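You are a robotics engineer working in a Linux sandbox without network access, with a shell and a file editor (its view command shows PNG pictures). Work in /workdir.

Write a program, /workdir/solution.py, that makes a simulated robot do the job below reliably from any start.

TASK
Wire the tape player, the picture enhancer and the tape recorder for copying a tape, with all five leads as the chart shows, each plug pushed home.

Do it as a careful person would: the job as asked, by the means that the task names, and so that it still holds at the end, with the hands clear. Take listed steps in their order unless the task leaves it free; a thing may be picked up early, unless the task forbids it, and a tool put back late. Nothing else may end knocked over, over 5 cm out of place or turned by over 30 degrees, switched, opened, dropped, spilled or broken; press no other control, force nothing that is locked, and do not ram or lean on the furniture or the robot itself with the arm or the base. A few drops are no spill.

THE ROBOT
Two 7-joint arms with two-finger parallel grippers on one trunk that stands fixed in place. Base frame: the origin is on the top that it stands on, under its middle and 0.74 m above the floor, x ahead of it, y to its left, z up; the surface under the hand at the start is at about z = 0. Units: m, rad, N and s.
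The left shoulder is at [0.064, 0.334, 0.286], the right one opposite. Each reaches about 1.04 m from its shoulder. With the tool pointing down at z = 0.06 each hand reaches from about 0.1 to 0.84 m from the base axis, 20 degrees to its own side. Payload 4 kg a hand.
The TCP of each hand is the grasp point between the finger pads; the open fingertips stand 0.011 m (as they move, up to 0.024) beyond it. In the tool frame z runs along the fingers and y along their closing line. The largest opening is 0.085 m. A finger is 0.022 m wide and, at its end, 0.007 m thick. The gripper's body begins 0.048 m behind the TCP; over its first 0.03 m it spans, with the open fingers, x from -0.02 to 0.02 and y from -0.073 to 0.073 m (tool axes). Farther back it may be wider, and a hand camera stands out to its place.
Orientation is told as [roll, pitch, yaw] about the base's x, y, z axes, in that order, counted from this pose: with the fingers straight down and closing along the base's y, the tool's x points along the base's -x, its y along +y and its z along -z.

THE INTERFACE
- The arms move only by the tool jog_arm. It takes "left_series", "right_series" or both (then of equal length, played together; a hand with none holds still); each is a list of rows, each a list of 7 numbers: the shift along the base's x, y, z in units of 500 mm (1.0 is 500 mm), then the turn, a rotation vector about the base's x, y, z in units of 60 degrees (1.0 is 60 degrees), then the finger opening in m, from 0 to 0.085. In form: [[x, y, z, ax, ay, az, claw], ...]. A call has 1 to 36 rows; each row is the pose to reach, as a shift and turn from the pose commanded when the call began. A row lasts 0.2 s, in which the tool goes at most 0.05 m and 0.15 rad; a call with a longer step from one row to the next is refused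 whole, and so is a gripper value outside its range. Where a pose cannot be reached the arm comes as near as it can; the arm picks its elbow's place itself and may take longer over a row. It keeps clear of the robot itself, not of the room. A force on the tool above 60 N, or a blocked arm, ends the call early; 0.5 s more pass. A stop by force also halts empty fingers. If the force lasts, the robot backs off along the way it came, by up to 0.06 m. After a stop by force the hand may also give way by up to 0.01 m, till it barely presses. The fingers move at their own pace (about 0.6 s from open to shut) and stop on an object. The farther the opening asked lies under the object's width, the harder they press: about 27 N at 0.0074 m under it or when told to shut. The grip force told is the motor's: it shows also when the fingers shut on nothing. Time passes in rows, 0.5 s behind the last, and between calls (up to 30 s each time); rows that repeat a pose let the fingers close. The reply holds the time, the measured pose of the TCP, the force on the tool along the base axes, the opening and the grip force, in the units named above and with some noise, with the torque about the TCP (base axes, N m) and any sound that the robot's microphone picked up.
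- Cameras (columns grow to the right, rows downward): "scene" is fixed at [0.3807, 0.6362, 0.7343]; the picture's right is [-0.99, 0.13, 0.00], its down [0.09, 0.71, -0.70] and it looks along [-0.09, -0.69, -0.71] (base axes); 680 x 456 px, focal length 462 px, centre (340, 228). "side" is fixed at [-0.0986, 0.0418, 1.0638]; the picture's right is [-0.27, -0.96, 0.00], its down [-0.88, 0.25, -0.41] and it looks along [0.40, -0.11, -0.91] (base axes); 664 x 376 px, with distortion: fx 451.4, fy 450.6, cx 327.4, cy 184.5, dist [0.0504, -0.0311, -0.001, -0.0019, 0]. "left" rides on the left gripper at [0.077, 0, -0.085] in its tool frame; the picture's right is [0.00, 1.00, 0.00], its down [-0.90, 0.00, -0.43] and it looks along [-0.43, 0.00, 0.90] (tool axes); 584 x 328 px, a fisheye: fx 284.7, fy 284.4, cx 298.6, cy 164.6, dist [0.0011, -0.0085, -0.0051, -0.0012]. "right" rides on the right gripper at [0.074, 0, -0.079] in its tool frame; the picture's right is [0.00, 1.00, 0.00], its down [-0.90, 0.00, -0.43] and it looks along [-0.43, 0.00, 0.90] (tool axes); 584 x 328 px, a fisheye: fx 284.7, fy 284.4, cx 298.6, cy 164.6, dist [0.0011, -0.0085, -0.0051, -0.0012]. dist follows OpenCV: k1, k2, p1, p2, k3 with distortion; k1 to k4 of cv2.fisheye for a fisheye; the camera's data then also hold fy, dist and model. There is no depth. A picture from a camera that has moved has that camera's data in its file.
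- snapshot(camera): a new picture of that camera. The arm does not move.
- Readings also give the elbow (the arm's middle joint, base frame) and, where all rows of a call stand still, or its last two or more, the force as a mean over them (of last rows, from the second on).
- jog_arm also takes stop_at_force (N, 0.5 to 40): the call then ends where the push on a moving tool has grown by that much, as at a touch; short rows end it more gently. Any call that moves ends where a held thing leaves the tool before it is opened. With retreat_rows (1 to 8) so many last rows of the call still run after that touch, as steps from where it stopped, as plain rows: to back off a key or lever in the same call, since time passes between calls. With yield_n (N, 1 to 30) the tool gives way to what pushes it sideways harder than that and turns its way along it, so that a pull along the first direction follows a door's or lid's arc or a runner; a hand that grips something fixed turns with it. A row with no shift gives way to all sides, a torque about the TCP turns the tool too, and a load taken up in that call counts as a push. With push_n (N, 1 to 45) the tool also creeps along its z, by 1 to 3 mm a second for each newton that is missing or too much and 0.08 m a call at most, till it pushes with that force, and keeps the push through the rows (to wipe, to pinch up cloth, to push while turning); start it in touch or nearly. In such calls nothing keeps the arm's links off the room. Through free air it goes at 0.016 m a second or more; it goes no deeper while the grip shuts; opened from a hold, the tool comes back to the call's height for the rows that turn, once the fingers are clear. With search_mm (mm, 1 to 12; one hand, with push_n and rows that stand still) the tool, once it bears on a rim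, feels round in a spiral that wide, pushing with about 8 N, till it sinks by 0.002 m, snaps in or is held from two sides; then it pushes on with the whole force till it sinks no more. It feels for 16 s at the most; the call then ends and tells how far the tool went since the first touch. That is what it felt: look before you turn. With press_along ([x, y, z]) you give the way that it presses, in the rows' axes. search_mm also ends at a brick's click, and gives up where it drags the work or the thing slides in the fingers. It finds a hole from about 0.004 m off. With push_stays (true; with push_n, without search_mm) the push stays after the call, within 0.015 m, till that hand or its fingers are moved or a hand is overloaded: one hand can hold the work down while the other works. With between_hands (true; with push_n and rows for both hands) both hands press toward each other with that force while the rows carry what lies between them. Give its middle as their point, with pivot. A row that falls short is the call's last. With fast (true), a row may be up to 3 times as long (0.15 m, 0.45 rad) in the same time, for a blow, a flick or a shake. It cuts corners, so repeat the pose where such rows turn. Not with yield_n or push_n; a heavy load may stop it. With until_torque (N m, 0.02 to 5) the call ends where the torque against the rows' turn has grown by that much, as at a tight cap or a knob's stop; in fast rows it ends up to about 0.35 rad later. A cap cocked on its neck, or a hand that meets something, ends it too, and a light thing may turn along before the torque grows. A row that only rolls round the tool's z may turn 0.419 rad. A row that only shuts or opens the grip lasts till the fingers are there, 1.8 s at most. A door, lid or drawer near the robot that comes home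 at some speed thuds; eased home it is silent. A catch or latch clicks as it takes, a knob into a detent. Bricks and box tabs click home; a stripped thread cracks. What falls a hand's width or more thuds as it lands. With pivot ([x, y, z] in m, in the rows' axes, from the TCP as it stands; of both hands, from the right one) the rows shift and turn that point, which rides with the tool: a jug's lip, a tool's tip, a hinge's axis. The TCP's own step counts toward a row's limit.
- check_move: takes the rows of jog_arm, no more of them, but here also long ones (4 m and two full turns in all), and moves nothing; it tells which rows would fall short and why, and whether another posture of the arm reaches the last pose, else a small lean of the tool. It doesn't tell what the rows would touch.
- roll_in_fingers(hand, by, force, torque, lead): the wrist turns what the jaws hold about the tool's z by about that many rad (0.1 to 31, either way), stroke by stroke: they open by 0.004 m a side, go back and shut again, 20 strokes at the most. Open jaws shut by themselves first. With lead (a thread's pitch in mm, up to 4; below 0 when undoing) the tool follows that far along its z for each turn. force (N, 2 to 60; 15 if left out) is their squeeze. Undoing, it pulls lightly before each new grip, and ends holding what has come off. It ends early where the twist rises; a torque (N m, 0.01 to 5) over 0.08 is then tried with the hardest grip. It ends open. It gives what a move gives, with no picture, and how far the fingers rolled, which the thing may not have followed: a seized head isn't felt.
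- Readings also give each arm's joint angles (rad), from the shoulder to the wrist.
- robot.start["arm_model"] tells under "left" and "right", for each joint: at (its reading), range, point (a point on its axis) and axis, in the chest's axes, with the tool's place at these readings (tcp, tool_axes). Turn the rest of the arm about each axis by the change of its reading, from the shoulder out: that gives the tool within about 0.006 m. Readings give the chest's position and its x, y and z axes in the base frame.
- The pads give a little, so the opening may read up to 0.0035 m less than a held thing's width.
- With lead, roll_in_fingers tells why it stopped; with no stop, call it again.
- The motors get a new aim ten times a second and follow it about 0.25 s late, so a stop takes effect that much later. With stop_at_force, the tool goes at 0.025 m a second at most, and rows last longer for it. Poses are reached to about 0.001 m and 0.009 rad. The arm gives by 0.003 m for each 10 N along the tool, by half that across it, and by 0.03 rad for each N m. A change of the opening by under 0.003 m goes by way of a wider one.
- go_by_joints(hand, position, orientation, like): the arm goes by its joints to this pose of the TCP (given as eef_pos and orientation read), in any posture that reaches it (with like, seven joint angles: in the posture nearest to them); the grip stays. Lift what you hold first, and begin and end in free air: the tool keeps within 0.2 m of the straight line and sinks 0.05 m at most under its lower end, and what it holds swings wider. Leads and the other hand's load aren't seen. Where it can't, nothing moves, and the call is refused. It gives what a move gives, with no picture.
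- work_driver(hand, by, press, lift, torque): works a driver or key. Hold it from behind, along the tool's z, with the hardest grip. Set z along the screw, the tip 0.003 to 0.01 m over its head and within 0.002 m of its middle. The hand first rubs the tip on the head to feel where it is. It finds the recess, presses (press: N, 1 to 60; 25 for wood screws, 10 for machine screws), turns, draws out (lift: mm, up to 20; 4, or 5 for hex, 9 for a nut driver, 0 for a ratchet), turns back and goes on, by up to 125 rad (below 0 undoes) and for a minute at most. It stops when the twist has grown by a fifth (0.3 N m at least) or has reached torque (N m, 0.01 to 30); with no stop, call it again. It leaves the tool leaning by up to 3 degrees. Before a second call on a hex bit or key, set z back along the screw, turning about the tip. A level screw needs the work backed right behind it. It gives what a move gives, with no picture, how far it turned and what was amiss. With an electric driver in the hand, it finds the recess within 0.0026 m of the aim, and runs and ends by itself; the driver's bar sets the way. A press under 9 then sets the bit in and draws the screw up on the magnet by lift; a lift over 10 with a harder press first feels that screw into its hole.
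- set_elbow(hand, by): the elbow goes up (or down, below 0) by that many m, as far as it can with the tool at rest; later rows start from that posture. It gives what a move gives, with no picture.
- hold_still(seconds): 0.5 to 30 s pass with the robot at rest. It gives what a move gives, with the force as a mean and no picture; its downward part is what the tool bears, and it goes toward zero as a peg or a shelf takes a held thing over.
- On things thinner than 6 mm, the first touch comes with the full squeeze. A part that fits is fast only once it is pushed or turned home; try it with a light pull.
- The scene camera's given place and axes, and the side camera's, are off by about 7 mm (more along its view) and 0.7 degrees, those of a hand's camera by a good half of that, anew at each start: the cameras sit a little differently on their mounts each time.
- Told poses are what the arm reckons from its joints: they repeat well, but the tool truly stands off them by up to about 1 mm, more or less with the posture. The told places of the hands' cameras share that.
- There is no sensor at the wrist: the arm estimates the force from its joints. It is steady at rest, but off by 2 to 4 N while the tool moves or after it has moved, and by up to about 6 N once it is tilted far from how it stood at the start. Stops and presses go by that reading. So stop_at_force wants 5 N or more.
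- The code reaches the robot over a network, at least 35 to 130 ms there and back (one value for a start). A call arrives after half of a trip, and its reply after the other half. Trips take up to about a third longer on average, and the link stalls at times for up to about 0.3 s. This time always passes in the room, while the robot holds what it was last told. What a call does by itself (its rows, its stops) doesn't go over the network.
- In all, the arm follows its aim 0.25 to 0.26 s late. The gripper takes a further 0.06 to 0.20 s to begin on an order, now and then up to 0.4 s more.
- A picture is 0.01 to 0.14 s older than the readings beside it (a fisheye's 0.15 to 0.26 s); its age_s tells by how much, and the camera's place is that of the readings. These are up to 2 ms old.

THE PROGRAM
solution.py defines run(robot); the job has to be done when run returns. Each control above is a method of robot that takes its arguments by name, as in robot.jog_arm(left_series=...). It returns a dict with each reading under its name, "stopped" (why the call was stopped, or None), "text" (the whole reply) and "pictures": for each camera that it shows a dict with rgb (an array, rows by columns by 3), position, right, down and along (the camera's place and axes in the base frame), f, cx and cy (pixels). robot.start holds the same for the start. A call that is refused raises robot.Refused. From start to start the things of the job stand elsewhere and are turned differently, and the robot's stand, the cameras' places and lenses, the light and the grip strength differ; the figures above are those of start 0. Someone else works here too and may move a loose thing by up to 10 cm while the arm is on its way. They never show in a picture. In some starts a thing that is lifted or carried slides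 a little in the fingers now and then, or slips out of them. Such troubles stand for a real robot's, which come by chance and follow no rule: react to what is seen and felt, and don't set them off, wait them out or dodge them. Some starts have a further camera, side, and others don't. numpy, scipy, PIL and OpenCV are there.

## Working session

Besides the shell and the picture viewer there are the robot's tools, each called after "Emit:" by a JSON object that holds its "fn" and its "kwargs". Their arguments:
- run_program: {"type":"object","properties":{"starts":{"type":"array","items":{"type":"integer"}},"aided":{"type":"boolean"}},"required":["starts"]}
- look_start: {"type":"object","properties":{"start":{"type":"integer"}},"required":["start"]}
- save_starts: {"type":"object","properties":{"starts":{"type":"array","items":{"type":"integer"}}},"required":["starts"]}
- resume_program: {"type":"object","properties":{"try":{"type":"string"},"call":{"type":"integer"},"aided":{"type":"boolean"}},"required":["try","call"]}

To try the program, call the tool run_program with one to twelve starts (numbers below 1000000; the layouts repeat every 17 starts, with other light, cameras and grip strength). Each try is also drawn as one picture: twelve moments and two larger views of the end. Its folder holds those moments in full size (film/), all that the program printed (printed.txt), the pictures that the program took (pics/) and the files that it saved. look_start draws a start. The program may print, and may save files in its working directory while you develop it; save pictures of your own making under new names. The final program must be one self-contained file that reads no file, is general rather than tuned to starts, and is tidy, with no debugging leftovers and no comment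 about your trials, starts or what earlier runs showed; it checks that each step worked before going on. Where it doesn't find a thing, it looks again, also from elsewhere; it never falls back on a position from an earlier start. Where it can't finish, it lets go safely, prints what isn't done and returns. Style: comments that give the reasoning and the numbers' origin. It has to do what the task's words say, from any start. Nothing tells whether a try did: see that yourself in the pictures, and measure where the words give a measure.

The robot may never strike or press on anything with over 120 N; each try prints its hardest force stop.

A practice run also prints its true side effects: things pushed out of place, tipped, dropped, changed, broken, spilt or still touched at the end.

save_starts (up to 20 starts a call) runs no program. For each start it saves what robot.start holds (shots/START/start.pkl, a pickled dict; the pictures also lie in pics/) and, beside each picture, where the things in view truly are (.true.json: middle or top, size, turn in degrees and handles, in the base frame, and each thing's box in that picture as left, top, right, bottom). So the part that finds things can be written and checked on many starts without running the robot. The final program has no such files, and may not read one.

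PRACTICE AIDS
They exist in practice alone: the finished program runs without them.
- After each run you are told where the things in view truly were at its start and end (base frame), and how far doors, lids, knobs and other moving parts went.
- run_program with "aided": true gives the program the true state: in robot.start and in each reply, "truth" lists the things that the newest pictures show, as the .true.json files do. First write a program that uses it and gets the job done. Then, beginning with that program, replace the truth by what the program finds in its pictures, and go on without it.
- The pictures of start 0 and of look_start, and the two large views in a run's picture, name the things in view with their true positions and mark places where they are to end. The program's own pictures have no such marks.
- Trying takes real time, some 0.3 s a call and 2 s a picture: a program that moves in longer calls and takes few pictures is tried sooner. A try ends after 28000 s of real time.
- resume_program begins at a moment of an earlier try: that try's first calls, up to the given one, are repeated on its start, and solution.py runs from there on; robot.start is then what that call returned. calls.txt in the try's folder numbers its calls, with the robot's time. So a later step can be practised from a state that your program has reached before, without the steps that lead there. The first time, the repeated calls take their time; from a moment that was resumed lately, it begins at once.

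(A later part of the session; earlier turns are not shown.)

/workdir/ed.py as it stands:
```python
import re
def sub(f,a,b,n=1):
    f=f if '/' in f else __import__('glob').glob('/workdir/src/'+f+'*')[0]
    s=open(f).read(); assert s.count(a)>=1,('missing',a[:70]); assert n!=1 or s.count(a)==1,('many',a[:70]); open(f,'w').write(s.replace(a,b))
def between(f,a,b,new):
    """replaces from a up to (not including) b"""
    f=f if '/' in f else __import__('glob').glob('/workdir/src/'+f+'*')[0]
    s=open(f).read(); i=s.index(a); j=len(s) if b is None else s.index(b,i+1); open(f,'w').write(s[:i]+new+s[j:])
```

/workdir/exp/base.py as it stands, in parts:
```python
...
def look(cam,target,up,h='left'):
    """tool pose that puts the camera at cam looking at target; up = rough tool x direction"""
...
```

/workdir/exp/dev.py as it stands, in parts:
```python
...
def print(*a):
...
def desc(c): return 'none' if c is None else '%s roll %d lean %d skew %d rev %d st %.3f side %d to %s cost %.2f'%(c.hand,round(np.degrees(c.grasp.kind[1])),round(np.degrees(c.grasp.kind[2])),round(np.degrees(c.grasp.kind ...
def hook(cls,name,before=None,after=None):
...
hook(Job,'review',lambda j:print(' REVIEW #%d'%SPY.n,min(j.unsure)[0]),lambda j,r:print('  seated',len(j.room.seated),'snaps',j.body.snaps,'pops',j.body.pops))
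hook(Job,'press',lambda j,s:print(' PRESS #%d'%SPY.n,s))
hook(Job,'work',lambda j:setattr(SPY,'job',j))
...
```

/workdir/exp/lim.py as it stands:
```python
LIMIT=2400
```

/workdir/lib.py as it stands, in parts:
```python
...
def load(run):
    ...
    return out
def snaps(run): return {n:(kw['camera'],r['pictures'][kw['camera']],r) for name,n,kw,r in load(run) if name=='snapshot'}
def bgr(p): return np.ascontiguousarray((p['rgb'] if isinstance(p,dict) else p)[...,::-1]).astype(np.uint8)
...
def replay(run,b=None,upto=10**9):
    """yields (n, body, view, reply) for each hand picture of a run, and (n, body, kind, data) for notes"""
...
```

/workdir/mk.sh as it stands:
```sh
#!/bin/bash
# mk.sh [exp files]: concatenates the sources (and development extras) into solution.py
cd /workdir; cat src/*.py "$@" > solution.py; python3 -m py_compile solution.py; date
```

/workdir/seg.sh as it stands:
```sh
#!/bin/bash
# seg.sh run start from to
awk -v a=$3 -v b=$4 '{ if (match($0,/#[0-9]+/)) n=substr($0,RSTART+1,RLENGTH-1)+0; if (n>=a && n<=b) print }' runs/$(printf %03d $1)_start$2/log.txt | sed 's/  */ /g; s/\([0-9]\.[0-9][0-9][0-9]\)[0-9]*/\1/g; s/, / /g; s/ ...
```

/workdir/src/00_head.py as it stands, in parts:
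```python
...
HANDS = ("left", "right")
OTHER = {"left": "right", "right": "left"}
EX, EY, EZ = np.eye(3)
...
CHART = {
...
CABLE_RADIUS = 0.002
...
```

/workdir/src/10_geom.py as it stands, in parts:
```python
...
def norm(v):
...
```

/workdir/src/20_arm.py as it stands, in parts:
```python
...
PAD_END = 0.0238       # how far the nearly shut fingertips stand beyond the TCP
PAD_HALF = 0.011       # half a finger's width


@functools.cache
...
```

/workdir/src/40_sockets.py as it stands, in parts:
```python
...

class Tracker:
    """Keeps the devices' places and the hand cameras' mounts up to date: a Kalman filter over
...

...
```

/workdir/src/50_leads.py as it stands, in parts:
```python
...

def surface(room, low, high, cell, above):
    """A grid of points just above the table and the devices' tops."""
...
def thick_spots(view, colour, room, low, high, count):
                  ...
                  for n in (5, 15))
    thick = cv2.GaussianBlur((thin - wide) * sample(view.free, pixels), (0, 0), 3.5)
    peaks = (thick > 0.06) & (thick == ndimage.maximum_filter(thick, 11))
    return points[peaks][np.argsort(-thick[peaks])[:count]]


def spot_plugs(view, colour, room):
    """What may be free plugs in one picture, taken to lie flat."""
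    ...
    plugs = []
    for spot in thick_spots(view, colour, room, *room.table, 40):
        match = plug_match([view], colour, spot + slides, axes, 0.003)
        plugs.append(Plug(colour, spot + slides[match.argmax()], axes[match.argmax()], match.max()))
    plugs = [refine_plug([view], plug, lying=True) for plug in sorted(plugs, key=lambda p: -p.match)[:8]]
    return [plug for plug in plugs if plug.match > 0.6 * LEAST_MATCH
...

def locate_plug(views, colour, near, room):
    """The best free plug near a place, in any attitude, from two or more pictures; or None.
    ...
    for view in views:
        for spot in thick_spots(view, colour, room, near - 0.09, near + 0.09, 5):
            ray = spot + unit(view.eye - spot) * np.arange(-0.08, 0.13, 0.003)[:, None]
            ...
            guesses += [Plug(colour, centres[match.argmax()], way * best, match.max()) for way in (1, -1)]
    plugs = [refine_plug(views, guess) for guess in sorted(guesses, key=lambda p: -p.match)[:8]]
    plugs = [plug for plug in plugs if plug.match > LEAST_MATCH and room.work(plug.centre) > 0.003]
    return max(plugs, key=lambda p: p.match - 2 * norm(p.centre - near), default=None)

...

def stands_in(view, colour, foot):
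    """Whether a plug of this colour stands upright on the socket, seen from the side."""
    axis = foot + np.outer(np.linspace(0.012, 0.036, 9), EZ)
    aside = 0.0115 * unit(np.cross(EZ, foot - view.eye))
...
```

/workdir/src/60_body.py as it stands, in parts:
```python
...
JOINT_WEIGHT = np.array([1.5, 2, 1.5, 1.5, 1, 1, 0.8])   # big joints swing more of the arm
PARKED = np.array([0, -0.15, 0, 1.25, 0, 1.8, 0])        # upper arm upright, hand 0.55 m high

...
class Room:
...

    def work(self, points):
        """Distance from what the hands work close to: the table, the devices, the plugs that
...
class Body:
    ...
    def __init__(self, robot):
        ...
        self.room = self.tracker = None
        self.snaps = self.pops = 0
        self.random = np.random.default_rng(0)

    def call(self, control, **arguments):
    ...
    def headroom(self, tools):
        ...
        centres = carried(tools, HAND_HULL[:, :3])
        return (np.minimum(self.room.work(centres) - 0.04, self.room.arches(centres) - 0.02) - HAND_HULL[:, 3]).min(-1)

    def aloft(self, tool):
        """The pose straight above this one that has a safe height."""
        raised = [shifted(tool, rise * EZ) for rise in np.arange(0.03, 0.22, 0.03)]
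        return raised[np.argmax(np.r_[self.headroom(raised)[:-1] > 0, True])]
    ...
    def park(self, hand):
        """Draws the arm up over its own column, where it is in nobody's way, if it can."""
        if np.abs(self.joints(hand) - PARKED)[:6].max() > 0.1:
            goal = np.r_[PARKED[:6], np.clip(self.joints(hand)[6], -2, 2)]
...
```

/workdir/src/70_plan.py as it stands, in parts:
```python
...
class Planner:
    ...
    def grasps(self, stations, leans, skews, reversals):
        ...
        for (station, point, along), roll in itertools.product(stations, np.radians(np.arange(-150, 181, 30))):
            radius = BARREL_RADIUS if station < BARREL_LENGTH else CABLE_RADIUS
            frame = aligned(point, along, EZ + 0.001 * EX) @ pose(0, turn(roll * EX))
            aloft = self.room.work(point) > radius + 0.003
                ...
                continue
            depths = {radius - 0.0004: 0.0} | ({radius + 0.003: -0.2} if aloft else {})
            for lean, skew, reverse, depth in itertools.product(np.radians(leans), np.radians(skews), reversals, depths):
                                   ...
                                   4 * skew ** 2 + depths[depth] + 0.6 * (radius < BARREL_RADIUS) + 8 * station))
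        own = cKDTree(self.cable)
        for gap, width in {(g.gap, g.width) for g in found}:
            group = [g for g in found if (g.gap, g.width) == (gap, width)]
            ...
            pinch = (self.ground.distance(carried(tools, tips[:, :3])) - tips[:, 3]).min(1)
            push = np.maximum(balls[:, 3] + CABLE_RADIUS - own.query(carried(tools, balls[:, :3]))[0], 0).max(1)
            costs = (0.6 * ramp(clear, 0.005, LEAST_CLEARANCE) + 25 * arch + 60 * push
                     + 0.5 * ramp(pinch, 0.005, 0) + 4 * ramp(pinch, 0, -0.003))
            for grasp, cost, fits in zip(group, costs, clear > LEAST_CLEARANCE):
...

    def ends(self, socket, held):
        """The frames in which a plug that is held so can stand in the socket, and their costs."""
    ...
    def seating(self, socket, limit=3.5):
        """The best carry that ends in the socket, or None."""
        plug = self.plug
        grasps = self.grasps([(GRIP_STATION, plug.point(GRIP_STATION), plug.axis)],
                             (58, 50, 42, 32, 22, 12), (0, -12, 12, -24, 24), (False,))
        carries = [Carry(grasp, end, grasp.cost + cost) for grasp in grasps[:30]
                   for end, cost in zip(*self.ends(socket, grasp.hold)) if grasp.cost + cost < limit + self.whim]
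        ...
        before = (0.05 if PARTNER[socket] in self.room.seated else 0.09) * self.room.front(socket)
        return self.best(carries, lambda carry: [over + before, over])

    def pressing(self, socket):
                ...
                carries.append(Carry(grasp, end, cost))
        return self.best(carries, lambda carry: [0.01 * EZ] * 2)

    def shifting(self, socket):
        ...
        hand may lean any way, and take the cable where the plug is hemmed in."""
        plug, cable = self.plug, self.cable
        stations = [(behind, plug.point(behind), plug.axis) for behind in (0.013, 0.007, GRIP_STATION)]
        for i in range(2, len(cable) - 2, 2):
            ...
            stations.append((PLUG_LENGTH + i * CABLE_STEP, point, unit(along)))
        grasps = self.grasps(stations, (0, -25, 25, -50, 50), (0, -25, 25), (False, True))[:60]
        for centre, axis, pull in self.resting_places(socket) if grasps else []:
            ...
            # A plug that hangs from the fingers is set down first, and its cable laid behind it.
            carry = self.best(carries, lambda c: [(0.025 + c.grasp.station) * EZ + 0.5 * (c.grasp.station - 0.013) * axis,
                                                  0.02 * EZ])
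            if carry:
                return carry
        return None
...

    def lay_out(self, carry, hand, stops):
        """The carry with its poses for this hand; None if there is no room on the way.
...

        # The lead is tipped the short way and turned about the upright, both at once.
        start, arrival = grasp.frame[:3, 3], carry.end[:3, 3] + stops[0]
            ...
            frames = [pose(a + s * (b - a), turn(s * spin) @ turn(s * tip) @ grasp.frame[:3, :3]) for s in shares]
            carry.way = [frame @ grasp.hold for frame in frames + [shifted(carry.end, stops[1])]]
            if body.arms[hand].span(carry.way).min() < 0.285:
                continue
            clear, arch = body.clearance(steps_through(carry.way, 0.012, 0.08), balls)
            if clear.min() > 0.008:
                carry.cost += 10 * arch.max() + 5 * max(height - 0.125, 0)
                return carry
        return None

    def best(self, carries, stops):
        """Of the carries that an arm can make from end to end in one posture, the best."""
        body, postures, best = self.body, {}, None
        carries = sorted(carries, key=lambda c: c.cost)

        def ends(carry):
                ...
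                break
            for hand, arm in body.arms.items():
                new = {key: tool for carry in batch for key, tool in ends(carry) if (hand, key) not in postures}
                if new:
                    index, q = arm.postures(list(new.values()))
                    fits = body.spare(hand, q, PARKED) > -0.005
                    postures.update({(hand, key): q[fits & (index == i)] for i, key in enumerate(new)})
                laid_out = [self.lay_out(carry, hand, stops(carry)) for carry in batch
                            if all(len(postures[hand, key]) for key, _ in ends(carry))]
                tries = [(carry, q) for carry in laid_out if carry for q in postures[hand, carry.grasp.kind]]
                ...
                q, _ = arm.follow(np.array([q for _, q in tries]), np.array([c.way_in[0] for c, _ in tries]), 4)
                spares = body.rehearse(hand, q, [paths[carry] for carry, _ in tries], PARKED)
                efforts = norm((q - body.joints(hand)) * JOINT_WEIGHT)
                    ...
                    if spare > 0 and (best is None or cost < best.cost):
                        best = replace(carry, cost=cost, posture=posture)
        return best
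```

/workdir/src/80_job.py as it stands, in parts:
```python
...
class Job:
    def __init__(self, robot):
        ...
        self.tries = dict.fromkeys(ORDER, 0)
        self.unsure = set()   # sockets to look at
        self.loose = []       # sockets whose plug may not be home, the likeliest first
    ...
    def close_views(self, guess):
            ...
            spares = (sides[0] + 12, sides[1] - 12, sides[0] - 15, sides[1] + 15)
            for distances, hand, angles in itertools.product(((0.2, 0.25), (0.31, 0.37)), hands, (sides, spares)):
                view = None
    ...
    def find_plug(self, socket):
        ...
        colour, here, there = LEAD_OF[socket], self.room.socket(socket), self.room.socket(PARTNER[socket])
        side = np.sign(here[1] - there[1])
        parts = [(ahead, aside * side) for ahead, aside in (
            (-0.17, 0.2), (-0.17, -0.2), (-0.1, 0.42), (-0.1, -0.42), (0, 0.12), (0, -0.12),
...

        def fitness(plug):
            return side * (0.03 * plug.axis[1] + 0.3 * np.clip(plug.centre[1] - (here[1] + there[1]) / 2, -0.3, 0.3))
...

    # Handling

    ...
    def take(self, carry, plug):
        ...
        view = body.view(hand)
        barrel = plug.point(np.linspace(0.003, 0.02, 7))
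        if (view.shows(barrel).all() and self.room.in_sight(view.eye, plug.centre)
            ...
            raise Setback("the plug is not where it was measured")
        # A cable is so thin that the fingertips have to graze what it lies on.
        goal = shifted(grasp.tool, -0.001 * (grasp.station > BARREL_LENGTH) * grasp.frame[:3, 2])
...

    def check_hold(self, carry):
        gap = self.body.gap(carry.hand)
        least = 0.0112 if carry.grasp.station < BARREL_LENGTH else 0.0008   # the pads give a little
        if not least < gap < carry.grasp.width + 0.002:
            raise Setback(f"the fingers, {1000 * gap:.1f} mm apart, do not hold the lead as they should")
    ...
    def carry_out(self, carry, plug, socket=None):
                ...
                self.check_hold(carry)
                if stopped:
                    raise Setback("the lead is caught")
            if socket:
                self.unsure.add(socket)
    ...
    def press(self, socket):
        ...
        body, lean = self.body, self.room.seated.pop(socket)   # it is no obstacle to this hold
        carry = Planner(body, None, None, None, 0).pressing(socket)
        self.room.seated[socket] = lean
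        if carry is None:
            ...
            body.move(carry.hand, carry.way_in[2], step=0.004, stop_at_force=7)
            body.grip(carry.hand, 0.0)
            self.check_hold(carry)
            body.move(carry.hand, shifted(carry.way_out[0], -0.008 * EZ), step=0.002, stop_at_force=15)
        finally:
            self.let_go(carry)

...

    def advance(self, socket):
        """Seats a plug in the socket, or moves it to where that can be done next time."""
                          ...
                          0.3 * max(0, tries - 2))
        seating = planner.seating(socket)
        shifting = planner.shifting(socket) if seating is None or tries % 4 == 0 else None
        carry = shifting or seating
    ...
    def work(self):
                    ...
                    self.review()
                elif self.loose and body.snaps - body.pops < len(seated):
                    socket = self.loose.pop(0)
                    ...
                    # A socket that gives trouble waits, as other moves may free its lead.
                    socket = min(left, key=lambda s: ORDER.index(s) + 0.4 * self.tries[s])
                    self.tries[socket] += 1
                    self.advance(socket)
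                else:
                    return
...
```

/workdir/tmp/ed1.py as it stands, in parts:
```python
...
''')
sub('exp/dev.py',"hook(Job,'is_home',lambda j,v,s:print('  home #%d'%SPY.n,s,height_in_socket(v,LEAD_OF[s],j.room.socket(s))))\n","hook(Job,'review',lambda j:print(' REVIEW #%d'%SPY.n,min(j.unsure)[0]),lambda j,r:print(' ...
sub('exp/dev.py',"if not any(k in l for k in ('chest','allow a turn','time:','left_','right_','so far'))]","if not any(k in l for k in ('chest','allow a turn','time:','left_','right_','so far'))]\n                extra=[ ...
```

View /workdir/tmp/a.png

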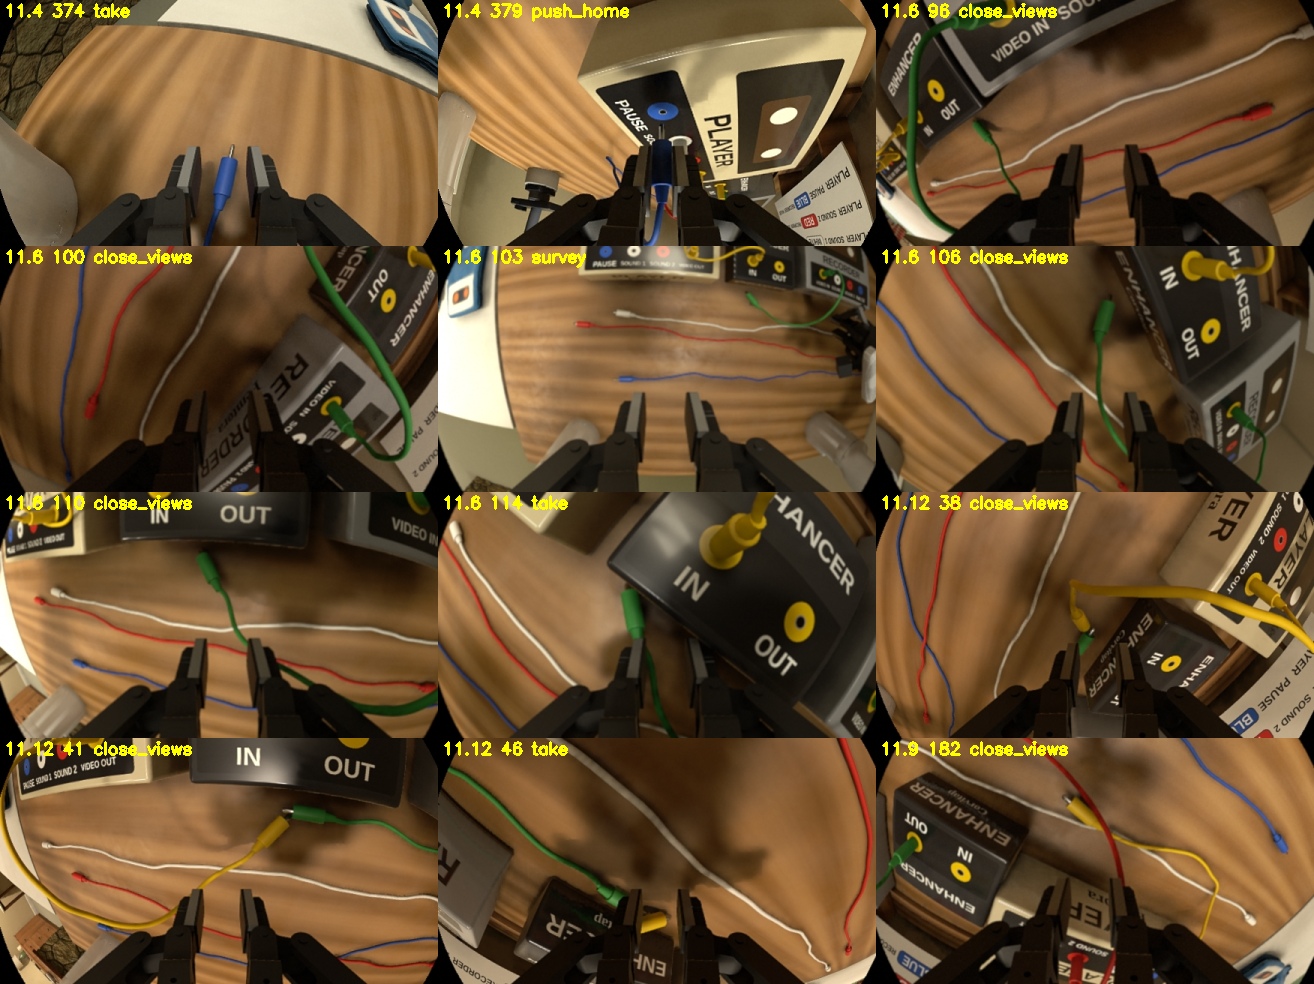

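```bash
cd /workdir && cat > k8.py <<'E'
from lib import *
out=[]
for s in sys.argv[2:]:
    V=[]; P=None
    for n,b,v,r in replay('11.'+s,upto=330):
        if isinstance(v,View):
            V.append(v)
            if v.tag=='take' and P:
                p,rec=P; P=None; T=[t for t in v.truth if t['name']==p.colour+' plug']
                if not T: continue
                t=np.array(min(T,key=lambda t:norm(t['centre']-p.centre))['centre']); a=refine_plug([v],p,lying=True)
                rec.update(e2=(a.centre-t)@p.axis,e1=(p.centre-t)@p.axis,m2=a.match,moved=norm(t-rec['t']),n2=n)
        elif v=='plug':
            p=Plug(**r['plug']); T=[t for t in V[-1].truth if t['name']==p.colour+' plug']
            if not T: continue
            t=np.array(min(T,key=lambda t:norm(t['centre']-p.centre))['centre'])
            if norm(t-p.centre)>0.01: continue
            raw=refine_plug(V[-2:],p)
            rec=dict(s=s,n=n,col=p.colour,d=np.mean([norm(x.eye-t) for x in V[-2:]]),e=inward(aligned(t,p.axis,EZ+.001*EX),raw.centre),t=t,m=p.match,tilt=raw.axis[2]); out.append(rec); P=p,rec
pickle.dump(out,open(sys.argv[1],'wb'))
E
export OMP_NUM_THREADS=1 OPENBLAS_NUM_THREADS=1; python3 k8.py tmp/s1.pkl 1 2 4 5 6 7 & python3 k8.py tmp/s2.pkl 8 9 10 11 12; wait
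python3 - <<'E'
from lib import *
D=pickle.load(open('tmp/s1.pkl','rb'))+pickle.load(open('tmp/s2.pkl','rb'))
for lo,hi in ((0,.22),(.22,.27),(.27,.5)):
    X=[d for d in D if lo<d['d']<=hi]; E=np.array([d['e'] for d in X])*1000
    if len(X): print(lo,len(X),E.mean(0).round(1),E.std(0).round(1),np.abs(E).max(0).round(1))
X=[d for d in D if 'e2' in d]; print(len(X),np.percentile([d['m2'] for d in X],[0,5,10,25,50]).round(2))
G=[d for d in X if d['m2']>0.4]; print(len(G),[np.round([np.mean(e),np.std(e),np.abs(e).max()],1) for e in (np.array([d[k] for d in G])*1000 for k in ('e1','e2'))])
print('moved',[(d['s'],d['n2'],round(d['moved']*1000),round(float(d['m2']),2)) for d in X if d['moved']>0.002])
print('white',sorted((round(float(d['m']),2),d['s'],d['n']) for d in D if d['col']=='white')[:6])
E
./seg.sh 11 4 183 300 '^ #' | cut -c1-75 | head -26
```

```text
0 129 [0.6 0.2 0.3] [1.4 0.8 0.8] [5.1 4.3 2.5]
0.22 10 [0.6 0.2 0.3] [1.3 0.7 0.8] [2.6 1.5 2.6]
0.27 1 [-0.7 -0.1  2.9] [0. 0. 0.] [0.7 0.1 2.9]
125 [0.   0.44 0.57 0.66 0.76]
121 [array([0.6, 1.4, 3.1]), array([0.9, 1.7, 6.2])]
moved [('1', 101, 4, 0.72), ('6', 114, 39, 0.0), ('6', 125, 25, 0.26), ('12', 46, 20, 0.0), ('12', 288, 6, 0.0)]
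white [(0.36, '11', 136), (0.45, '5', 227), (0.46, '6', 179), (0.49, '5', 251), (0.49, '7', 187), (0.58, '11', 162)]
== #183 t408 white ('player' 'SOUND 1') 1
 guess #183 white [0.345 0.272 0.006] head 91 match 0.68
 guess #191 white [0.437 0.254 0.080] head 145 match 0.45
 guess #197 white [0.447 0.079 0.006] head -178 match 0.47
 guess #202 white [0.437 0.114 0.081] head -177 match 0.45
 guess #208 white [0.472 0.182 0.081] head 62 match 0.43
 guess #216 white [0.420 0.113 0.078] head -141 match 0.44
 guess #222 white [0.419 0.177 0.168 ] head 57 match 0.41
 guess #228 white [0.573 0.278 0.081] head -84 match 0.41
 guess #234 white [0.322 0.089 0.006] head 101 match 0.37
 guess #240 white [0.46 0.288 0.006] head 0 match 0.33
 guess #240 white [0.445 0.250 0.083] head 43 match 0.32
 guess #246 white [0.505 0.235 0.142] head 25 match 0.51
 guess #252 white [0.52 0.029 0.066] head 91 match 0.35
 guess #260 white [ 0.319 -0.025 0.006] head -100 match 0.41
 guess #268 white [0.325 0.038 0.006] head 88 match 0.32
 guess #275 white [ 0.438 -0.121 0.081] head -175 match 0.40
 guess #281 white [ 0.484 -0.085 0.006] head -84 match 0.41
 guess #285 white [ 0.603 -0.169 0.081] head -87 match 0.41
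 guess #292 white [ 0.668 -0.221 0.006] head 86 match 0.33
 guess #295 white [ 0.441 -0.148 0.141] head -56 match 0.33
```

```bash
cd /workdir && cat > rp.py <<'E'
from lib import *
def at(run,n0):
    """the planner as it stood at the plug note n0"""
    V=[]
    for n,b,v,r in replay(run,upto=n0):
        if isinstance(v,View): V=V[-1:]+[v]
        elif v=='plug' and n==n0:
            p=Plug(**r['plug']); b.room.seated=r['seated']
            return b,Planner(b,p,trace_cable(V,p,b.room),Ground(V,p,b.room),0),r['socket'],V
def parts(b,hand,q,other):
    c,r=b.shape(hand,q); L,C=len(Arm.LINKS),Arm.COLUMN; rv,_=b.shape(OTHER[hand],other[None])
    bt=norm(c[:,C:,None]-rv[0])-r[C:,None]-r; own=norm(c[:,L-2:,None]-c[:,None,:C+2])-r[L-2:,None]-r[:C+2]
    for d in (bt,own): d[:,-len(HAND_HULL):,:3]+=.03
    return dict(furn=(b.room.furniture(c[:,C:])-r[C:]).min()-.018,work=(b.room.work(c[:,C:L])-r[C:L]).min()-.008,other=bt.min()-.025,own=own.min()-.02,slack=.2*(b.arms[hand].slack(q).min()-.1),head=b.headroom(b.arms[hand].forward(q)[2]).min())
def fmt(d): return {k:round(float(v),3) for k,v in d.items()}
def reading(run,n0): return [r for name,n,kw,r in load(run) if n==n0 and name not in('note','snapshot')][0]
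E
python3 - <<'E'
from rp import *
b,P,so,V=at('11.2',291); c=P.seating(so); h=c.hand; print(c.posture,b.arms[h].low)
for n in (293,294,298,299): print(n,reading('11.2',n)[h+'_joint angles'])
b.reading=reading('11.2',299); q=b.joints(h)[None]
for t in steps_through([b.tool(h)]+c.way[1:])[::3]:
    q,l=b.arms[h].follow(q,t,4); print(q[0].round(2),l.round(3),fmt(parts(b,h,q,b.joints(OTHER[h]))))
b,P,so,V=at('11.1',179); c=P.shifting(so); h=c.hand; b.reading=reading('11.1',181); print(h,b.joints(h),b.joints(OTHER[h]),c.posture.round(2),fmt(parts(b,h,c.posture[None],b.joints(OTHER[h]))),fmt(parts(b,h,c.posture[None],PARKED)))
print(fmt(parts(b,h,joint_line(b.joints(h),c.posture),b.joints(OTHER[h]))), b.arms['left'].forward(PARKED[None])[2][0,:3,3],b.arms['left'].forward(PARKED[None])[0][0].round(2))
E
./seg.sh 11 8 20 26 'guess'; ./seg.sh 11 12 219 223
```

```text
[ 1.4581  0.9217  0.308   1.9919  0.0119  1.2411 -2.848 ] [-3.0543 -2.1991 -3.0543  0.0349 -3.0543 -2.042  -3.0543]
293 [1.747, 1.044, 0.745, 2.005, -0.236, 1.279, -2.477]
294 [1.473, 0.925, 0.332, 1.993, -0.002, 1.241, -2.829]
298 [1.539, 1.087, 0.421, 1.96, -0.12, 1.148, -2.723]
299 [1.613, 0.716, 0.536, 1.997, 0.017, 1.471, -2.724]
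[ 1.61  0.6   0.56  2.06  0.05  1.37 -2.7 ] [0.] {'furn': 0.1, 'work': 0.079, 'other': 0.191, 'own': 0.05, 'slack': 0.05, 'head': 0.03}
[ 1.55  0.24  0.64  2.26  0.18  1.09 -2.58] [0.] {'furn': 0.148, 'work': 0.086, 'other': 0.314, 'own': 0.045, 'slack': 0.034, 'head': 0.03}
[ 1.36 -0.05  0.84  2.38  0.17  0.85 -2.11] [0.] {'furn': 0.129, 'work': 0.088, 'other': 0.44, 'own': 0.048, 'slack': 0.01, 'head': 0.03}
[ 0.99  0.23  1.34  2.32 -0.58  1.04 -0.64] [0.018] {'furn': 0.124, 'work': 0.086, 'other': 0.43, 'own': 0.077, 'slack': 0.022, 'head': 0.03}
[ 0.39  0.59  1.02  2.13 -0.83  1.36 -0.17] [0.] {'furn': 0.046, 'work': 0.079, 'other': 0.424, 'own': 0.146, 'slack': 0.06, 'head': 0.009}
right [ 0.051 -0.152  0.037  1.251  0.009  1.799 -0.255] [ 0.003 -0.154  0.002  1.255  0.002  1.794  2.   ] [ 1.17  1.13  0.01  0.49 -0.01  1.52  0.3 ] {'furn': 0.159, 'work': 0.057, 'other': -0.009, 'own': 0.434, 'slack': 0.072, 'head': 0.013} {'furn': 0.159, 'work': 0.057, 'other': -0.009, 'own': 0.434, 'slack': 0.072, 'head': 0.013}
{'furn': -0.049, 'work': 0.057, 'other': -0.031, 'own': 0.224, 'slack': 0.029, 'head': 0.013} [0.3514 0.3287 0.5439] [[ 0.06  0.33  0.16]
 [ 0.06  0.34  0.29]
 [ 0.03  0.34  0.49]
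 [-0.    0.34  0.7 ]
 [ 0.18  0.33  0.8 ]
 [ 0.28  0.33  0.84]
 [ 0.32  0.33  0.68]]
 #20 close_views left [0.411 0.403 0.089] F [-1.0 2.0 -1.5] gap 0.023
 #21 close_views left [0.411 0.403 0.09] F [-1.5 2.57 -1.43] gap 0.023
 PLUG #22 [0.362 0.374 0.006] head 90 tilt 0 match 0.72 err [-0.4 1.2 -0.5] yaw 13.0 tilt 90
 SEAT right roll 0 lean 22 skew 24 rev 0 st 0.019 side -165 to [0.458 0.128 0.094] cost 4.21
 #23 get_ready left [0.352 0.328 0.544] F [0.5 0.7 1.0] gap 0.023
 #24 get_ready right [0.531 0.031 0.388] F [-1.0 1.1 1.2] gap 0.023
 #25 get_ready right [0.365 0.363 0.141] F [-1.6 1.6 2.5] gap 0.023
 #26 get_ready go_ right [0.365 0.363 0.142] F [-0.5 -1.9 3.6] gap 0.023
Setback: the right arm has no room for the carry.
== #26 t41 yellow ('player' 'VIDEO OUT') 2
 guess #219 yellow [ 0.450 -0.036 0.065] head 109 match 0.40
 #220 close_views left [0.453 -0.046 0.171] F [1.0 1.0 1.7] gap 0.024
 #221 close_views left [0.452 -0.046 0.170] F [1.21 0.39 1.62] gap 0.024
 #223 close_views left [0.416 -0.030 0.216] F [2.3 1.6 1.0] gap 0.024 left hand out of reach approached as far as the arm can: row 12 (row 12: the arm
Setback: the robot refused: it found no way there; nothing moved.
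== #223 t461 yellow ('player' 'VIDEO OUT') 3
```

```bash
cd /workdir && ./seg.sh 11 3 50 70 '^ #.*close\|^ #.*get_\|take' | cut -c1-110 | head -14; cat > tmp/ed2.py <<'E'
import sys; sys.path.insert(0,'/workdir')
from ed import *
# ---- emptiness
between('50','\n\ndef stands_in',None,'')
sub('40','''class Tracker:''','''def seen_empty(view, foot):
    """Whether the socket shows an even ring that is dark inside and all round. Open sockets
    score 0.4 to 0.85; a plug's barrel covers the hole and a part of the ring, and gives 0.3 at most."""
    spokes, slip = level(np.arange(0, 2 * np.pi, np.pi / 12)), np.linspace(-0.0015, 0.0015, 5)
    centres = foot + np.stack(np.meshgrid(slip, slip, [0.0]), -1).reshape(-1, 1, 3)
    hole, ring, outside = (view.colour_at(centres + radius * spokes) for radius in (0.0012, 0.0075, 0.0145))
    colour = np.median(ring, 1)
    uneven = np.percentile(np.abs(ring - colour[:, None]).max(2), 85, axis=1)
    dark = np.maximum(hole.max(2).mean(1), np.percentile(outside.max(2), 75, axis=1))
    return ring_size(view, foot) > 5 and (colour.max(1) - dark - uneven > 0.35 * colour.max(1)).any()


class Tracker:''')
# ---- phantoms
sub('50','''def surface(room''','''def doubt(plug, room):
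    """What comes off a free plug's match for where it is. Up on the devices, rings and arching
    cables mimic a plug to a match of 0.4, and print mimics a white one to 0.5."""
    if any(segment_distance(plug.centre, foot, foot + 0.06 * EZ) < 0.018 for foot in map(room.socket, room.seated)):
        return 1.0
    return (plug.centre[2] > 0.035) * (0.22 if plug.colour == "white" else 0.12)


def surface(room''')
sub('50','''* sample(view.free, pixels), (0, 0), 3.5)
    peaks = (thick > 0.06) & (thick == ndimage.maximum_filter(thick, 11))
    return points[peaks][np.argsort(-thick[peaks])[:count]]''','''* sample(view.free, pixels), (0, 0), 3.5)
    peaks = (thick > 0.06) & (thick == ndimage.maximum_filter(thick, 11))
    spots = points[peaks][np.argsort(-thick[peaks])]
    spots = spots[~room.hides(view.eye, spots)]
    on_table = spots[:, 2] < 0.02   # the print on the devices must not crowd these out
    return np.r_[spots[on_table][:count], spots[~on_table][:count]]''')
sub('50','*room.table, 40)','*room.table, 25)')
sub('50','near + 0.09, 5)','near + 0.09, 4)')
between('50','    plugs = [refine_plug([view], plug, lying=True) for','def locate_plug','''    return [plug for plug in best_fits([view], plugs, room, lying=True) if plug.match > 0.6 * LEAST_MATCH
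            and not room.behind_seated_plug(view.eye, plug.centre, colour)]


''')
between('50','    plugs = [refine_plug(views, guess) for','    return max(plugs','''    plugs = [plug for plug in best_fits(views, guesses, room)
             if plug.match > LEAST_MATCH and room.work(plug.centre) > 0.002]
''')
sub('50','''def surface(room''','''def best_fits(views, guesses, room, lying=False):
    guesses = sorted(guesses, key=lambda guess: doubt(guess, room) - guess.match)[:8]
    plugs = [refine_plug(views, guess, lying) for guess in guesses]
    return [replace(plug, match=plug.match - doubt(plug, room)) for plug in plugs]


def surface(room''')
# ---- canopy, parking
sub('60','''    def work(self, points):''','''    def canopy(self, points):
        """Distance from all the room that those cables may take up, whichever way they lean."""
        distance = np.ones(np.shape(points)[:-1])
        for pair in CHART.values():
            feet = [self.socket(socket) for socket in pair if socket in self.seated]
            if len(feet) == 2:
                distance = np.minimum(distance, segment_distance(points, *feet) - 0.115)
            elif feet:
                distance = np.minimum(distance, norm(points - feet[0] * [1, 1, 0]) - 0.2)
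        return distance

    def work(self, points):''')
sub('60','self.room.arches(centres) - 0.02) - HAND_HULL','self.room.canopy(centres)) - HAND_HULL')
sub('60','np.arange(0.03, 0.22, 0.03)','np.arange(0.03, 0.28, 0.02)')
sub('60','PARKED = np.array([0, -0.15, 0, 1.25, 0, 1.8, 0])        # upper arm upright, hand 0.55 m high','PARKED = np.array([0, -0.2, 0, 0.8, 0, 1.85, 0])         # arm upright, hand 0.7 m high')
sub('60','''        self.snaps = self.pops = 0
''','''        self.snaps = self.pops = 0
        self.bracing = None   # the hand that holds a device in place
''')
sub('60','        if np.abs(self.joints(hand) - PARKED)[:6].max() > 0.1:','        if hand != self.bracing and np.abs(self.joints(hand) - PARKED)[:6].max() > 0.1:')
# ---- planner
between('70','        plug, cable = self.plug, self.cable\n        stations','        grasps = self.grasps(stations, (0, -25, 25, -50','''        plug = self.plug
        stations = [(behind, plug.point(behind), plug.axis) for behind in (0.013, 0.007, GRIP_STATION)]
        stations += self.cable_stations()
''')
sub('70','''    def ends(self, socket, held):''','''    def cable_stations(self):
        """Places to take the cable. Where it is low the fingers go right down to the surface,
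        since its height is known less well than that."""
        stations = []
        for i in range(2, len(self.cable) - 2, 2):
            point, along = self.cable[i].copy(), self.cable[i - 2] - self.cable[i + 2]
            if point[2] < self.room.support(point) + 0.012:
                point[2], along[2] = self.room.support(point) + CABLE_RADIUS, 0
            stations.append((PLUG_LENGTH + i * CABLE_STEP, point, unit(along)))
        return stations

    def ends(self, socket, held):''')
sub('70','''            radius = BARREL_RADIUS if station < BARREL_LENGTH else CABLE_RADIUS
''','''            radius = BARREL_RADIUS if station <= PLUG_LENGTH else CABLE_RADIUS
''')
sub('70','''depths = {radius - 0.0004: 0.0} | ({radius + 0.003: -0.2} if aloft else {})''','''depths = {BARREL_RADIUS: 0.0, 0.0095: -0.2} if aloft else {radius - 0.0004: 0.0}''')
sub('70','self.best(carries, lambda carry: [over + before, over])','self.best(carries, lambda carry, arm: self.lift(carry, arm, over + before, over))')
sub('70','self.best(carries, lambda carry: [0.01 * EZ] * 2)','self.best(carries, lambda carry, arm: replace(carry, way=[]))')
between('70','            carry = self.best(carries, lambda c:','            if carry:\n                return carry','''            carry = self.best(carries, lambda c, arm: self.lift(
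                c, arm, (0.025 + c.grasp.station) * EZ + 0.5 * (c.grasp.station - 0.013) * axis, 0.02 * EZ))
''')
between('70','    def lay_out(self','        # The lead is tipped','''    def freeing(self):
        """For a cable that a device stands on: the poses in which one hand holds the device back
        (aloft, before it, at it), that arm's posture, and the carry by which the other hand draws
        the cable out to the front. Unheld, the device would ride along. None if there is no way."""
        cable, ahead = self.cable, np.arange(0, 0.12, CABLE_STEP)
        onward = unit((cable[-1] - (cable[-10] if len(cable) > 10 else self.plug.centre)) * [1, 1, 0])
        run = np.r_[cable, cable[-1] + np.outer(ahead, onward)]
        gaps = {device: np.maximum(device.distance(run), 0.003) + 1e-4 * np.arange(len(run)) + (run[:, 2] > 0.025)
                for device in self.room.devices.values()}
        device = min(gaps, key=lambda d: gaps[d].min())
        if gaps[device].min() > 0.02:
            return None
        entry = run[gaps[device].argmin()] * [1, 1, 0]
        front, aside = -device.frame[:3, 0], -device.frame[:3, 1] * np.sign(onward @ device.frame[:3, 1])

        # Taken by its sleeve, the plug cannot slide through the fingers.
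        stations = [(PLUG_LENGTH, self.plug.point(PLUG_LENGTH), self.plug.axis)] + self.cable_stations()
        carries = []
        for grasp in self.grasps(stations, (0, -25, 25), (0,), (False, True))[:20]:
            start = shifted(grasp.frame, 0.006 * EZ)   # just over the other cables
            slack = norm(start[:2, 3] - entry[:2])
            for angle, draw in itertools.product(np.radians((20, 35, 50)), (0.16, 0.12, 0.08)):
                way = np.cos(angle) * front + np.sin(angle) * aside
                frames = [aligned(entry + length * way + start[2, 3] * EZ, way, EZ)
                          for length in (0.9 * slack, slack + draw, slack + draw - 0.03)]
                carries.append(Carry(grasp, shifted(frames[-1], -0.004 * EZ), grasp.cost + angle - 20 * draw,
                                     way=[frame @ grasp.hold for frame in [start] + frames]))
        for hand, poses, posture in self.braces(device, entry, aside)[:8]:
            carry = self.best(carries, lambda carry, arm: carry, {OTHER[hand]: posture})
            if carry:
                return poses, posture, carry
        return None

    def braces(self, device, entry, aside):
        """Ways to set shut fingertips against the device's front near `entry`, with the hand
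        leaning away from the side that is pulled to: (hand, poses, posture)."""
        front, half, found = -device.frame[:3, 0], device.size / 2, []
        across = np.clip(inward(device.frame, entry)[1], 0.035 - half[1], half[1] - 0.035)
        spot, balls = outward(device.frame, [-half[0], across, 1.2 * half[2]]), hand_balls(0.0)
        for lean, swing in np.radians(list(itertools.product((45, 55, 30), (55, 70, 35)))):
            back = np.cos(lean) * EZ + np.sin(lean) * (np.cos(swing) * front - np.sin(swing) * aside)
            tool = aligned(spot + PAD_END * back, unit(EZ - back[2] * back), -back)
            gap = (device.distance(outward(tool, balls[:, :3])) - balls[:, 3]).min()
            tool = shifted(tool, (0.002 - gap) * front)
            near = shifted(tool, 0.015 * front)
            poses = [self.body.aloft(near), near, tool]
            for hand, arm in self.body.arms.items():
                q = arm.postures([tool])[1]
                spare = self.body.rehearse(hand, q, [steps_through(poses[::-1])] * len(q), PARKED)
                if len(q) and spare.max() > 0:
                    found.append((hand, poses, q[spare.argmax()]))
        return sorted(found, key=lambda brace: self.body.arms[brace[0]].points[0] @ aside)

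    def with_approach(self, carry):
        """The carry with its ways in and out; None if there is no room for them."""
        body, grasp, last = self.body, carry.grasp, carry.end @ carry.grasp.hold
        near = shifted(grasp.tool, 0.025 * grasp.frame[:3, 2])
        way_in = [body.aloft(near), near, grasp.tool]
        tools, balls = steps_through(way_in, 0.008), hand_balls(grasp.gap)
        if body.clearance(tools, balls)[0].min() < LEAST_CLEARANCE:
            return None
        # Drawn well back along their length, the fingers slip out of any loop of the cable.
        for back in (0.08, 0.055, 0.03):
            off = shifted(last, 0.02 * carry.end[:3, 2] - back * last[:3, 2])
            way_out = [last, off, body.aloft(off)]
            hull = outward(off, np.r_[HAND_HULL[:, :3], [WRIST]])
            if (body.clearance(steps_through(way_out, 0.008), hand_balls(READY_GAP))[0].min() > LEAST_CLEARANCE
                    and (back < 0.04 or self.room.furniture(hull).min() > 0.085)):
                return replace(carry, way_in=way_in, way_out=way_out, cost=carry.cost + 20 * self.push(tools, balls).max())
        return None

    def push(self, tools, balls):
        """How far hands at these poses would push the plug's own cable aside."""
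        distance = cKDTree(self.cable).query(carried(tools, balls[:, :3]), distance_upper_bound=0.05)[0]
        return np.maximum(balls[:, 3] + CABLE_RADIUS - distance, 0).max(1)

    def lift(self, carry, arm, *stops):
        """The carry with its way through the air; None if there is no room for one.
        `stops` are the last two places that it passes, counted from its end."""
        grasp = carry.grasp
''')
between('70','            carry.way = [frame @ grasp.hold for frame in frames + [shifted','        body, postures, best','''            way = [frame @ grasp.hold for frame in frames + [shifted(carry.end, stops[1])]]
            if arm.span(way).min() < 0.295:
                continue
            clear, arch = self.body.clearance(steps_through(way, 0.012, 0.08), balls)
            if clear.min() > 0.008:
                return replace(carry, way=way, cost=carry.cost + 10 * arch.max() + 5 * max(height - 0.125, 0))
        return None

    def best(self, carries, with_way, rivals=dict.fromkeys(HANDS, PARKED)):
        """Of the carries that an arm can make from end to end in one posture, the best.
        `rivals` names the hands to try, each with the posture of the other arm meanwhile."""
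''')
sub('70','''            for hand, arm in body.arms.items():
                new =''','''            for hand, rival in rivals.items():
                arm = body.arms[hand]
                new =''')
sub('70','fits = body.spare(hand, q, PARKED) > -0.005','fits = body.spare(hand, q, rival) > -0.005')
sub('70','''                laid_out = [self.lay_out(carry, hand, stops(carry)) for carry in batch
                            if all(len(postures[hand, key]) for key, _ in ends(carry))]''','''                laid_out = [with_way(approached(carry), arm) for carry in batch
                            if all(len(postures[hand, key]) for key, _ in ends(carry)) and approached(carry)]''')
sub('70','''        carries = sorted(carries, key=lambda c: c.cost)
''','''        carries, approached = sorted(carries, key=lambda c: c.cost), functools.cache(self.with_approach)
''')
sub('70','for carry, _ in tries], PARKED)','for carry, _ in tries], rival)')
sub('70','replace(carry, cost=cost, posture=posture)','replace(carry, cost=cost, hand=hand, posture=posture)')
sub('70','        own = cKDTree(self.cable)\n','')
between('70','            push = np.maximum(balls[:, 3] + CABLE_RADIUS - own','            costs = (0.6','')
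sub('70','60 * push\n','60 * self.push(tools, balls)\n')
sub('20','PAD_HALF = 0.011       # half a finger\'s width\n','PAD_HALF = 0.011       # half a finger\'s width\nWRIST = (0, 0, -0.30)  # the wrist joint, in tool axes\n')
# ---- job
between('80','        def fitness(plug):','    # Handling','''        def credit(plug):
            return plug.match - 0.15 * sum(norm(plug.centre - place) < 0.04 for place in checked)

        def fitness(plug):
            return side * (0.03 * plug.axis[1] + 0.3 * np.clip(plug.centre[1] - (here[1] + there[1]) / 2, -0.3, 0.3))

        for _ in range(25):
            # The more of the table has been searched, the poorer a guess is worth a close look.
            early = len(parts) > 7
            likely = [p for p in self.sighted[colour] if credit(p) > (0.42 if early else 0.3 if parts else 0.18)]
            guess = max(likely, default=None, key=lambda p: min(credit(p), 0.5) + fitness(p))
            if guess is None or (early and len(likely) < free and fitness(guess) < 0):
                if not parts:
                    break
                self.survey(*parts.pop(0), [colour])
                continue
            self.forget(guess, 0.05)
            checked.append(guess.centre)
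            views = self.close_views(guess)
            plug = locate_plug(views, colour, guess.centre, self.room) if len(views) == 2 else None
            if plug is None:
                for view in views:
                    self.note_plugs(view, [colour])
                continue
            self.forget(plug, 0.05)
            self.sighted[colour].append(replace(plug, match=0.8))
            if norm(plug.centre - guess.centre) < 0.08 and abs(plug.axis @ unit(views[0].eye - views[1].eye)) < 0.75:
                return settled(plug, self.room), views
        raise Setback(f"no free {colour} plug was found")

    def review(self):
        """Looks down on the unsure sockets of one device. Where no hole shows from any of three
        sides, a plug stands."""
        body, room, name = self.body, self.room, min(self.unsure)[0]
        covered = [socket for socket in self.unsure if socket[0] == name]
        self.unsure -= set(covered)
        for slant in ((-0.3, 0), (-0.1, 0.35), (-0.6, -0.3)):
            target = np.mean([room.socket(socket) for socket in covered], 0)
            hands = HANDS if target[1] > 0 else HANDS[::-1]
            eyes = [target + distance * unit([*slant, 1]) for distance in (0.26, 0.3, 0.34)]
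            view = body.look_at(hands[0], target, eyes, (EX, -EX)) or body.look_at(hands[1], target, eyes)
            for socket in [s for s in covered if view and seen_empty(view, room.socket(s))]:
                covered.remove(socket)
                room.seated.pop(socket, None)
            if not covered or (self.all_snapped() and set(covered) <= set(room.seated)):
                return
        for socket in set(covered) - set(room.seated):
            room.seated[socket] = room.front(socket)
            self.loose.insert(0, socket)

    def all_snapped(self):
        return self.body.snaps - self.body.pops >= len(self.room.seated)

''')
sub('80','''        side = np.sign(here[1] - there[1])
''','''        side, free, checked = np.sign(here[1] - there[1]), 2 - (PARTNER[socket] in self.room.seated), []
''')
sub('80','((0.2, 0.25), (0.31, 0.37))','((0.2, 0.25, 0.3), (0.35, 0.4))')
between('80','        barrel = plug.point(np.linspace','        # A cable is so thin','''        if grasp.station < BARREL_LENGTH and view.shows(plug.centre):
            again = refine_plug([view], plug, lying=True)
            if (again.match < 0.15 or norm(again.centre - plug.centre) > 0.008) and not self.seen_twice(plug):
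                raise Setback("the plug is not where it was measured")
''')
sub('80','''    def check_hold(self''','''    def seen_twice(self, plug):
        """Whether the plug was missed at this same place before, and yet was found there again."""
        before, self.missed = self.missed, plug.centre
        return norm(plug.centre - before) < 0.004

    def check_hold(self''')
sub('80','''        self.unsure = set() ''','''        self.setbacks = dict.fromkeys(ORDER, 0)
        self.missed = np.zeros(3)
        self.caught = set()   # colours of the leads that resisted a carry
        self.unsure = set() ''')
sub('80','''        least = 0.0112 if carry.grasp.station < BARREL_LENGTH else 0.0008   # the pads give a little
        if not least < gap < carry.grasp.width + 0.002:''','''        # On the barrel, or else on the cable or the sleeve; the pads give a little.
        least, most = (0.0112, 0.015) if carry.grasp.station < BARREL_LENGTH else (0.0008, 0.014)
        if not least < gap < most:''')
sub('80','''                if stopped:
                    raise Setback("the lead is caught")''','''                if stopped:
                    self.caught.add(plug.colour)
                    raise Setback("the lead is caught")''')
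sub('80','''        carry = Planner(body, None, None, None, 0).pressing(socket)
''','''        plug = Plug(LEAD_OF[socket], self.room.socket(socket) + 0.018 * EZ, -EZ)
        carry = Planner(body, plug, plug.point([0.04, 0.05]), None, 0).pressing(socket)
''')
sub('80','''            body.grip(carry.hand, 0.0)
            self.check_hold(carry)
            body.move(carry.hand, shifted(carry.way_out''','''            body.grip(carry.hand, 0.0)
            if body.gap(carry.hand) < 0.006:   # something else covered the hole
                del self.room.seated[socket]
            self.check_hold(carry)
            body.move(carry.hand, shifted(carry.way_out''')
between('80','    def advance(self','        seating = planner.seating','''    def study(self, socket):
        plug, views = self.find_plug(socket)
        return Planner(self.body, plug, trace_cable(views, plug, self.room), Ground(views, plug, self.room),
                       min(0.3 * self.setbacks[socket], 1.5))

    def free(self, plug, brace, posture, carry):
        """Draws the cable out from under a device, which the other hand holds back."""
        body, hand, helper = self.body, carry.hand, OTHER[carry.hand]
        body.park(hand)
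        body.reach(helper, body.arms[helper].follow(posture[None], brace[0], 8)[0][0])
        body.opening[helper], body.bracing = 0.0, helper
        try:
            body.move(helper, brace[1], step=0.02)
            body.move(helper, brace[2], step=0.004, stop_at_force=7)
            self.get_ready(carry)
            try:
                self.take(carry, plug)
                # The cable comes at about the device's weight, 25 N.
                body.move(hand, *carry.way[:-1], step=0.01, stop_at_force=40)
                body.move(hand, shifted(body.tool(hand), carry.way[-1][:3, 3] - carry.way[-2][:3, 3]), step=0.01)
                self.forget(plug, 0.05)
            finally:
                self.lay_back(carry, [])
        finally:
            body.opening[helper], body.bracing = READY_GAP, None
            near = shifted(body.tool(helper), brace[1][:3, 3] - brace[2][:3, 3])
            body.jog(helper, steps_through([body.tool(helper), near, body.aloft(near)], 0.02))

    def advance(self, socket):
        """Seats a plug in the socket, or moves it to where that can be done next time."""
        if LEAD_OF[socket] in self.caught:
            self.caught.remove(LEAD_OF[socket])
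            for end in (socket, PARTNER[socket]):
                planner = end not in self.room.seated and self.study(end)
                plan = planner and planner.freeing()
                if plan:
                    return self.free(planner.plug, *plan)
        planner = self.study(socket)
        plug = planner.plug
''')
sub('80','if seating is None or tries % 4 == 0 else None','if seating is None or self.tries[socket] % 4 == 0 else None')
sub('80','elif self.loose and body.snaps - body.pops < len(seated):','elif self.loose and not self.all_snapped():')
sub('80','''                    socket = min(left, key=lambda s: ORDER.index(s) + 0.4 * self.tries[s])
                    self.tries[socket] += 1
                    self.advance(socket)
''','''                    socket = min(left, key=lambda s: ORDER.index(s) + 0.4 * self.setbacks[s])
                    self.tries[socket] += 1
                    self.setbacks[socket] += 1
                    self.advance(socket)
                    self.setbacks[socket] -= 1
''')
sub('exp/dev.py',"hook(Job,'press',","hook(Job,'free',lambda j,p,b,q,c:print(' FREE',desc(c),'brace',b[2][:3,3]))\nhook(Job,'press',")
E
python3 tmp/ed2.py; ./mk.sh exp/dev.py exp/lim.py; python3 - <<'E'
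from rp import *
b=body(start(2))
for h in HANDS: print(b.arms[h].forward(PARKED[None])[2][0,:3,3],fmt(parts(b,h,np.array([np.r_[PARKED[:6],j] for j in (-2,-1,0,1,2)]),PARKED)),norm(b.arms[h].tool[:3,3]-b.arms[h].points[5]))
for run in ('8.0','11.3'):
  for name,n,kind,r in load(run):
    if name=='note' and kind=='plug' and r['plug']['colour']=='green':
        t=time.time(); b,P,so,V=at(run,n); t=time.time(); f=P.freeing(); print(run,n,P.plug.centre,len(P.cable),P.cable[-1],time.time()-t)
        if f: print(f[0][2][:3,3],f[0][2][:3,2],f[2].hand,f[2].grasp.kind,f[2].grasp.station,[w[:3,3].round(3) for w in f[2].way])
        break
E
```

```text
 #51 carry_out right [0.504 -0.082 0.108] F [0.8 0.4 0.1] gap 0.012
 #52 carry_out right [0.468 -0.100 0.111] F [-0.7 -1.6 -0.4] gap 0.012
 #54 push_home right [0.469 -0.100 0.113] F [0.1 -1.8 -0.2] gap 0.012
 #55 push_home right [0.468 -0.100 0.092] F [-0.1 -1.6 0.7] gap 0.012 heard: snap TOUCH r16
 #56 carry_out right [0.468 -0.100 0.092] F [0.42 -0.61 0.05] gap 0.023
 #57 carry_out right [0.478 -0.136 0.146] F [-0.8 -1.2 0.0] gap 0.023
== #57 t117 green ('recorder' 'VIDEO IN') 1
 guess #57 green [ 0.390 -0.210 0.006] head 89 match 0.78
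 PLUG #63 [ 0.389 -0.209 0.006] head 87 tilt 0 match 0.84 err [-0.4 -0.4 -0.5] yaw 4.0 tilt 90
 SHIFT left roll 0 lean 0 skew 0 rev 1 st 0.007 side 112 to [ 0.279 -0.163 0.008] cost 5.09
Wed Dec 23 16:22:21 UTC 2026
[0.3511 0.3286 0.719 ] {'furn': 0.067, 'work': 0.087, 'other': 0.46, 'own': 0.29, 'slack': 0.018, 'head': 0.493} 0.30950042003202516
[ 0.3512 -0.3286  0.7191] {'furn': 0.067, 'work': 0.087, 'other': 0.46, 'own': 0.29, 'slack': 0.018, 'head': 0.493} 0.3095002100160838
8.0 78 [ 0.3734 -0.5118  0.0065] 3 [ 0.3641 -0.4774  0.002 ] 0.1325075626373291
11.3 63 [ 0.3896 -0.2094  0.0065] 15 [ 0.3899 -0.3135  0.002 ] 0.1390233039855957
```

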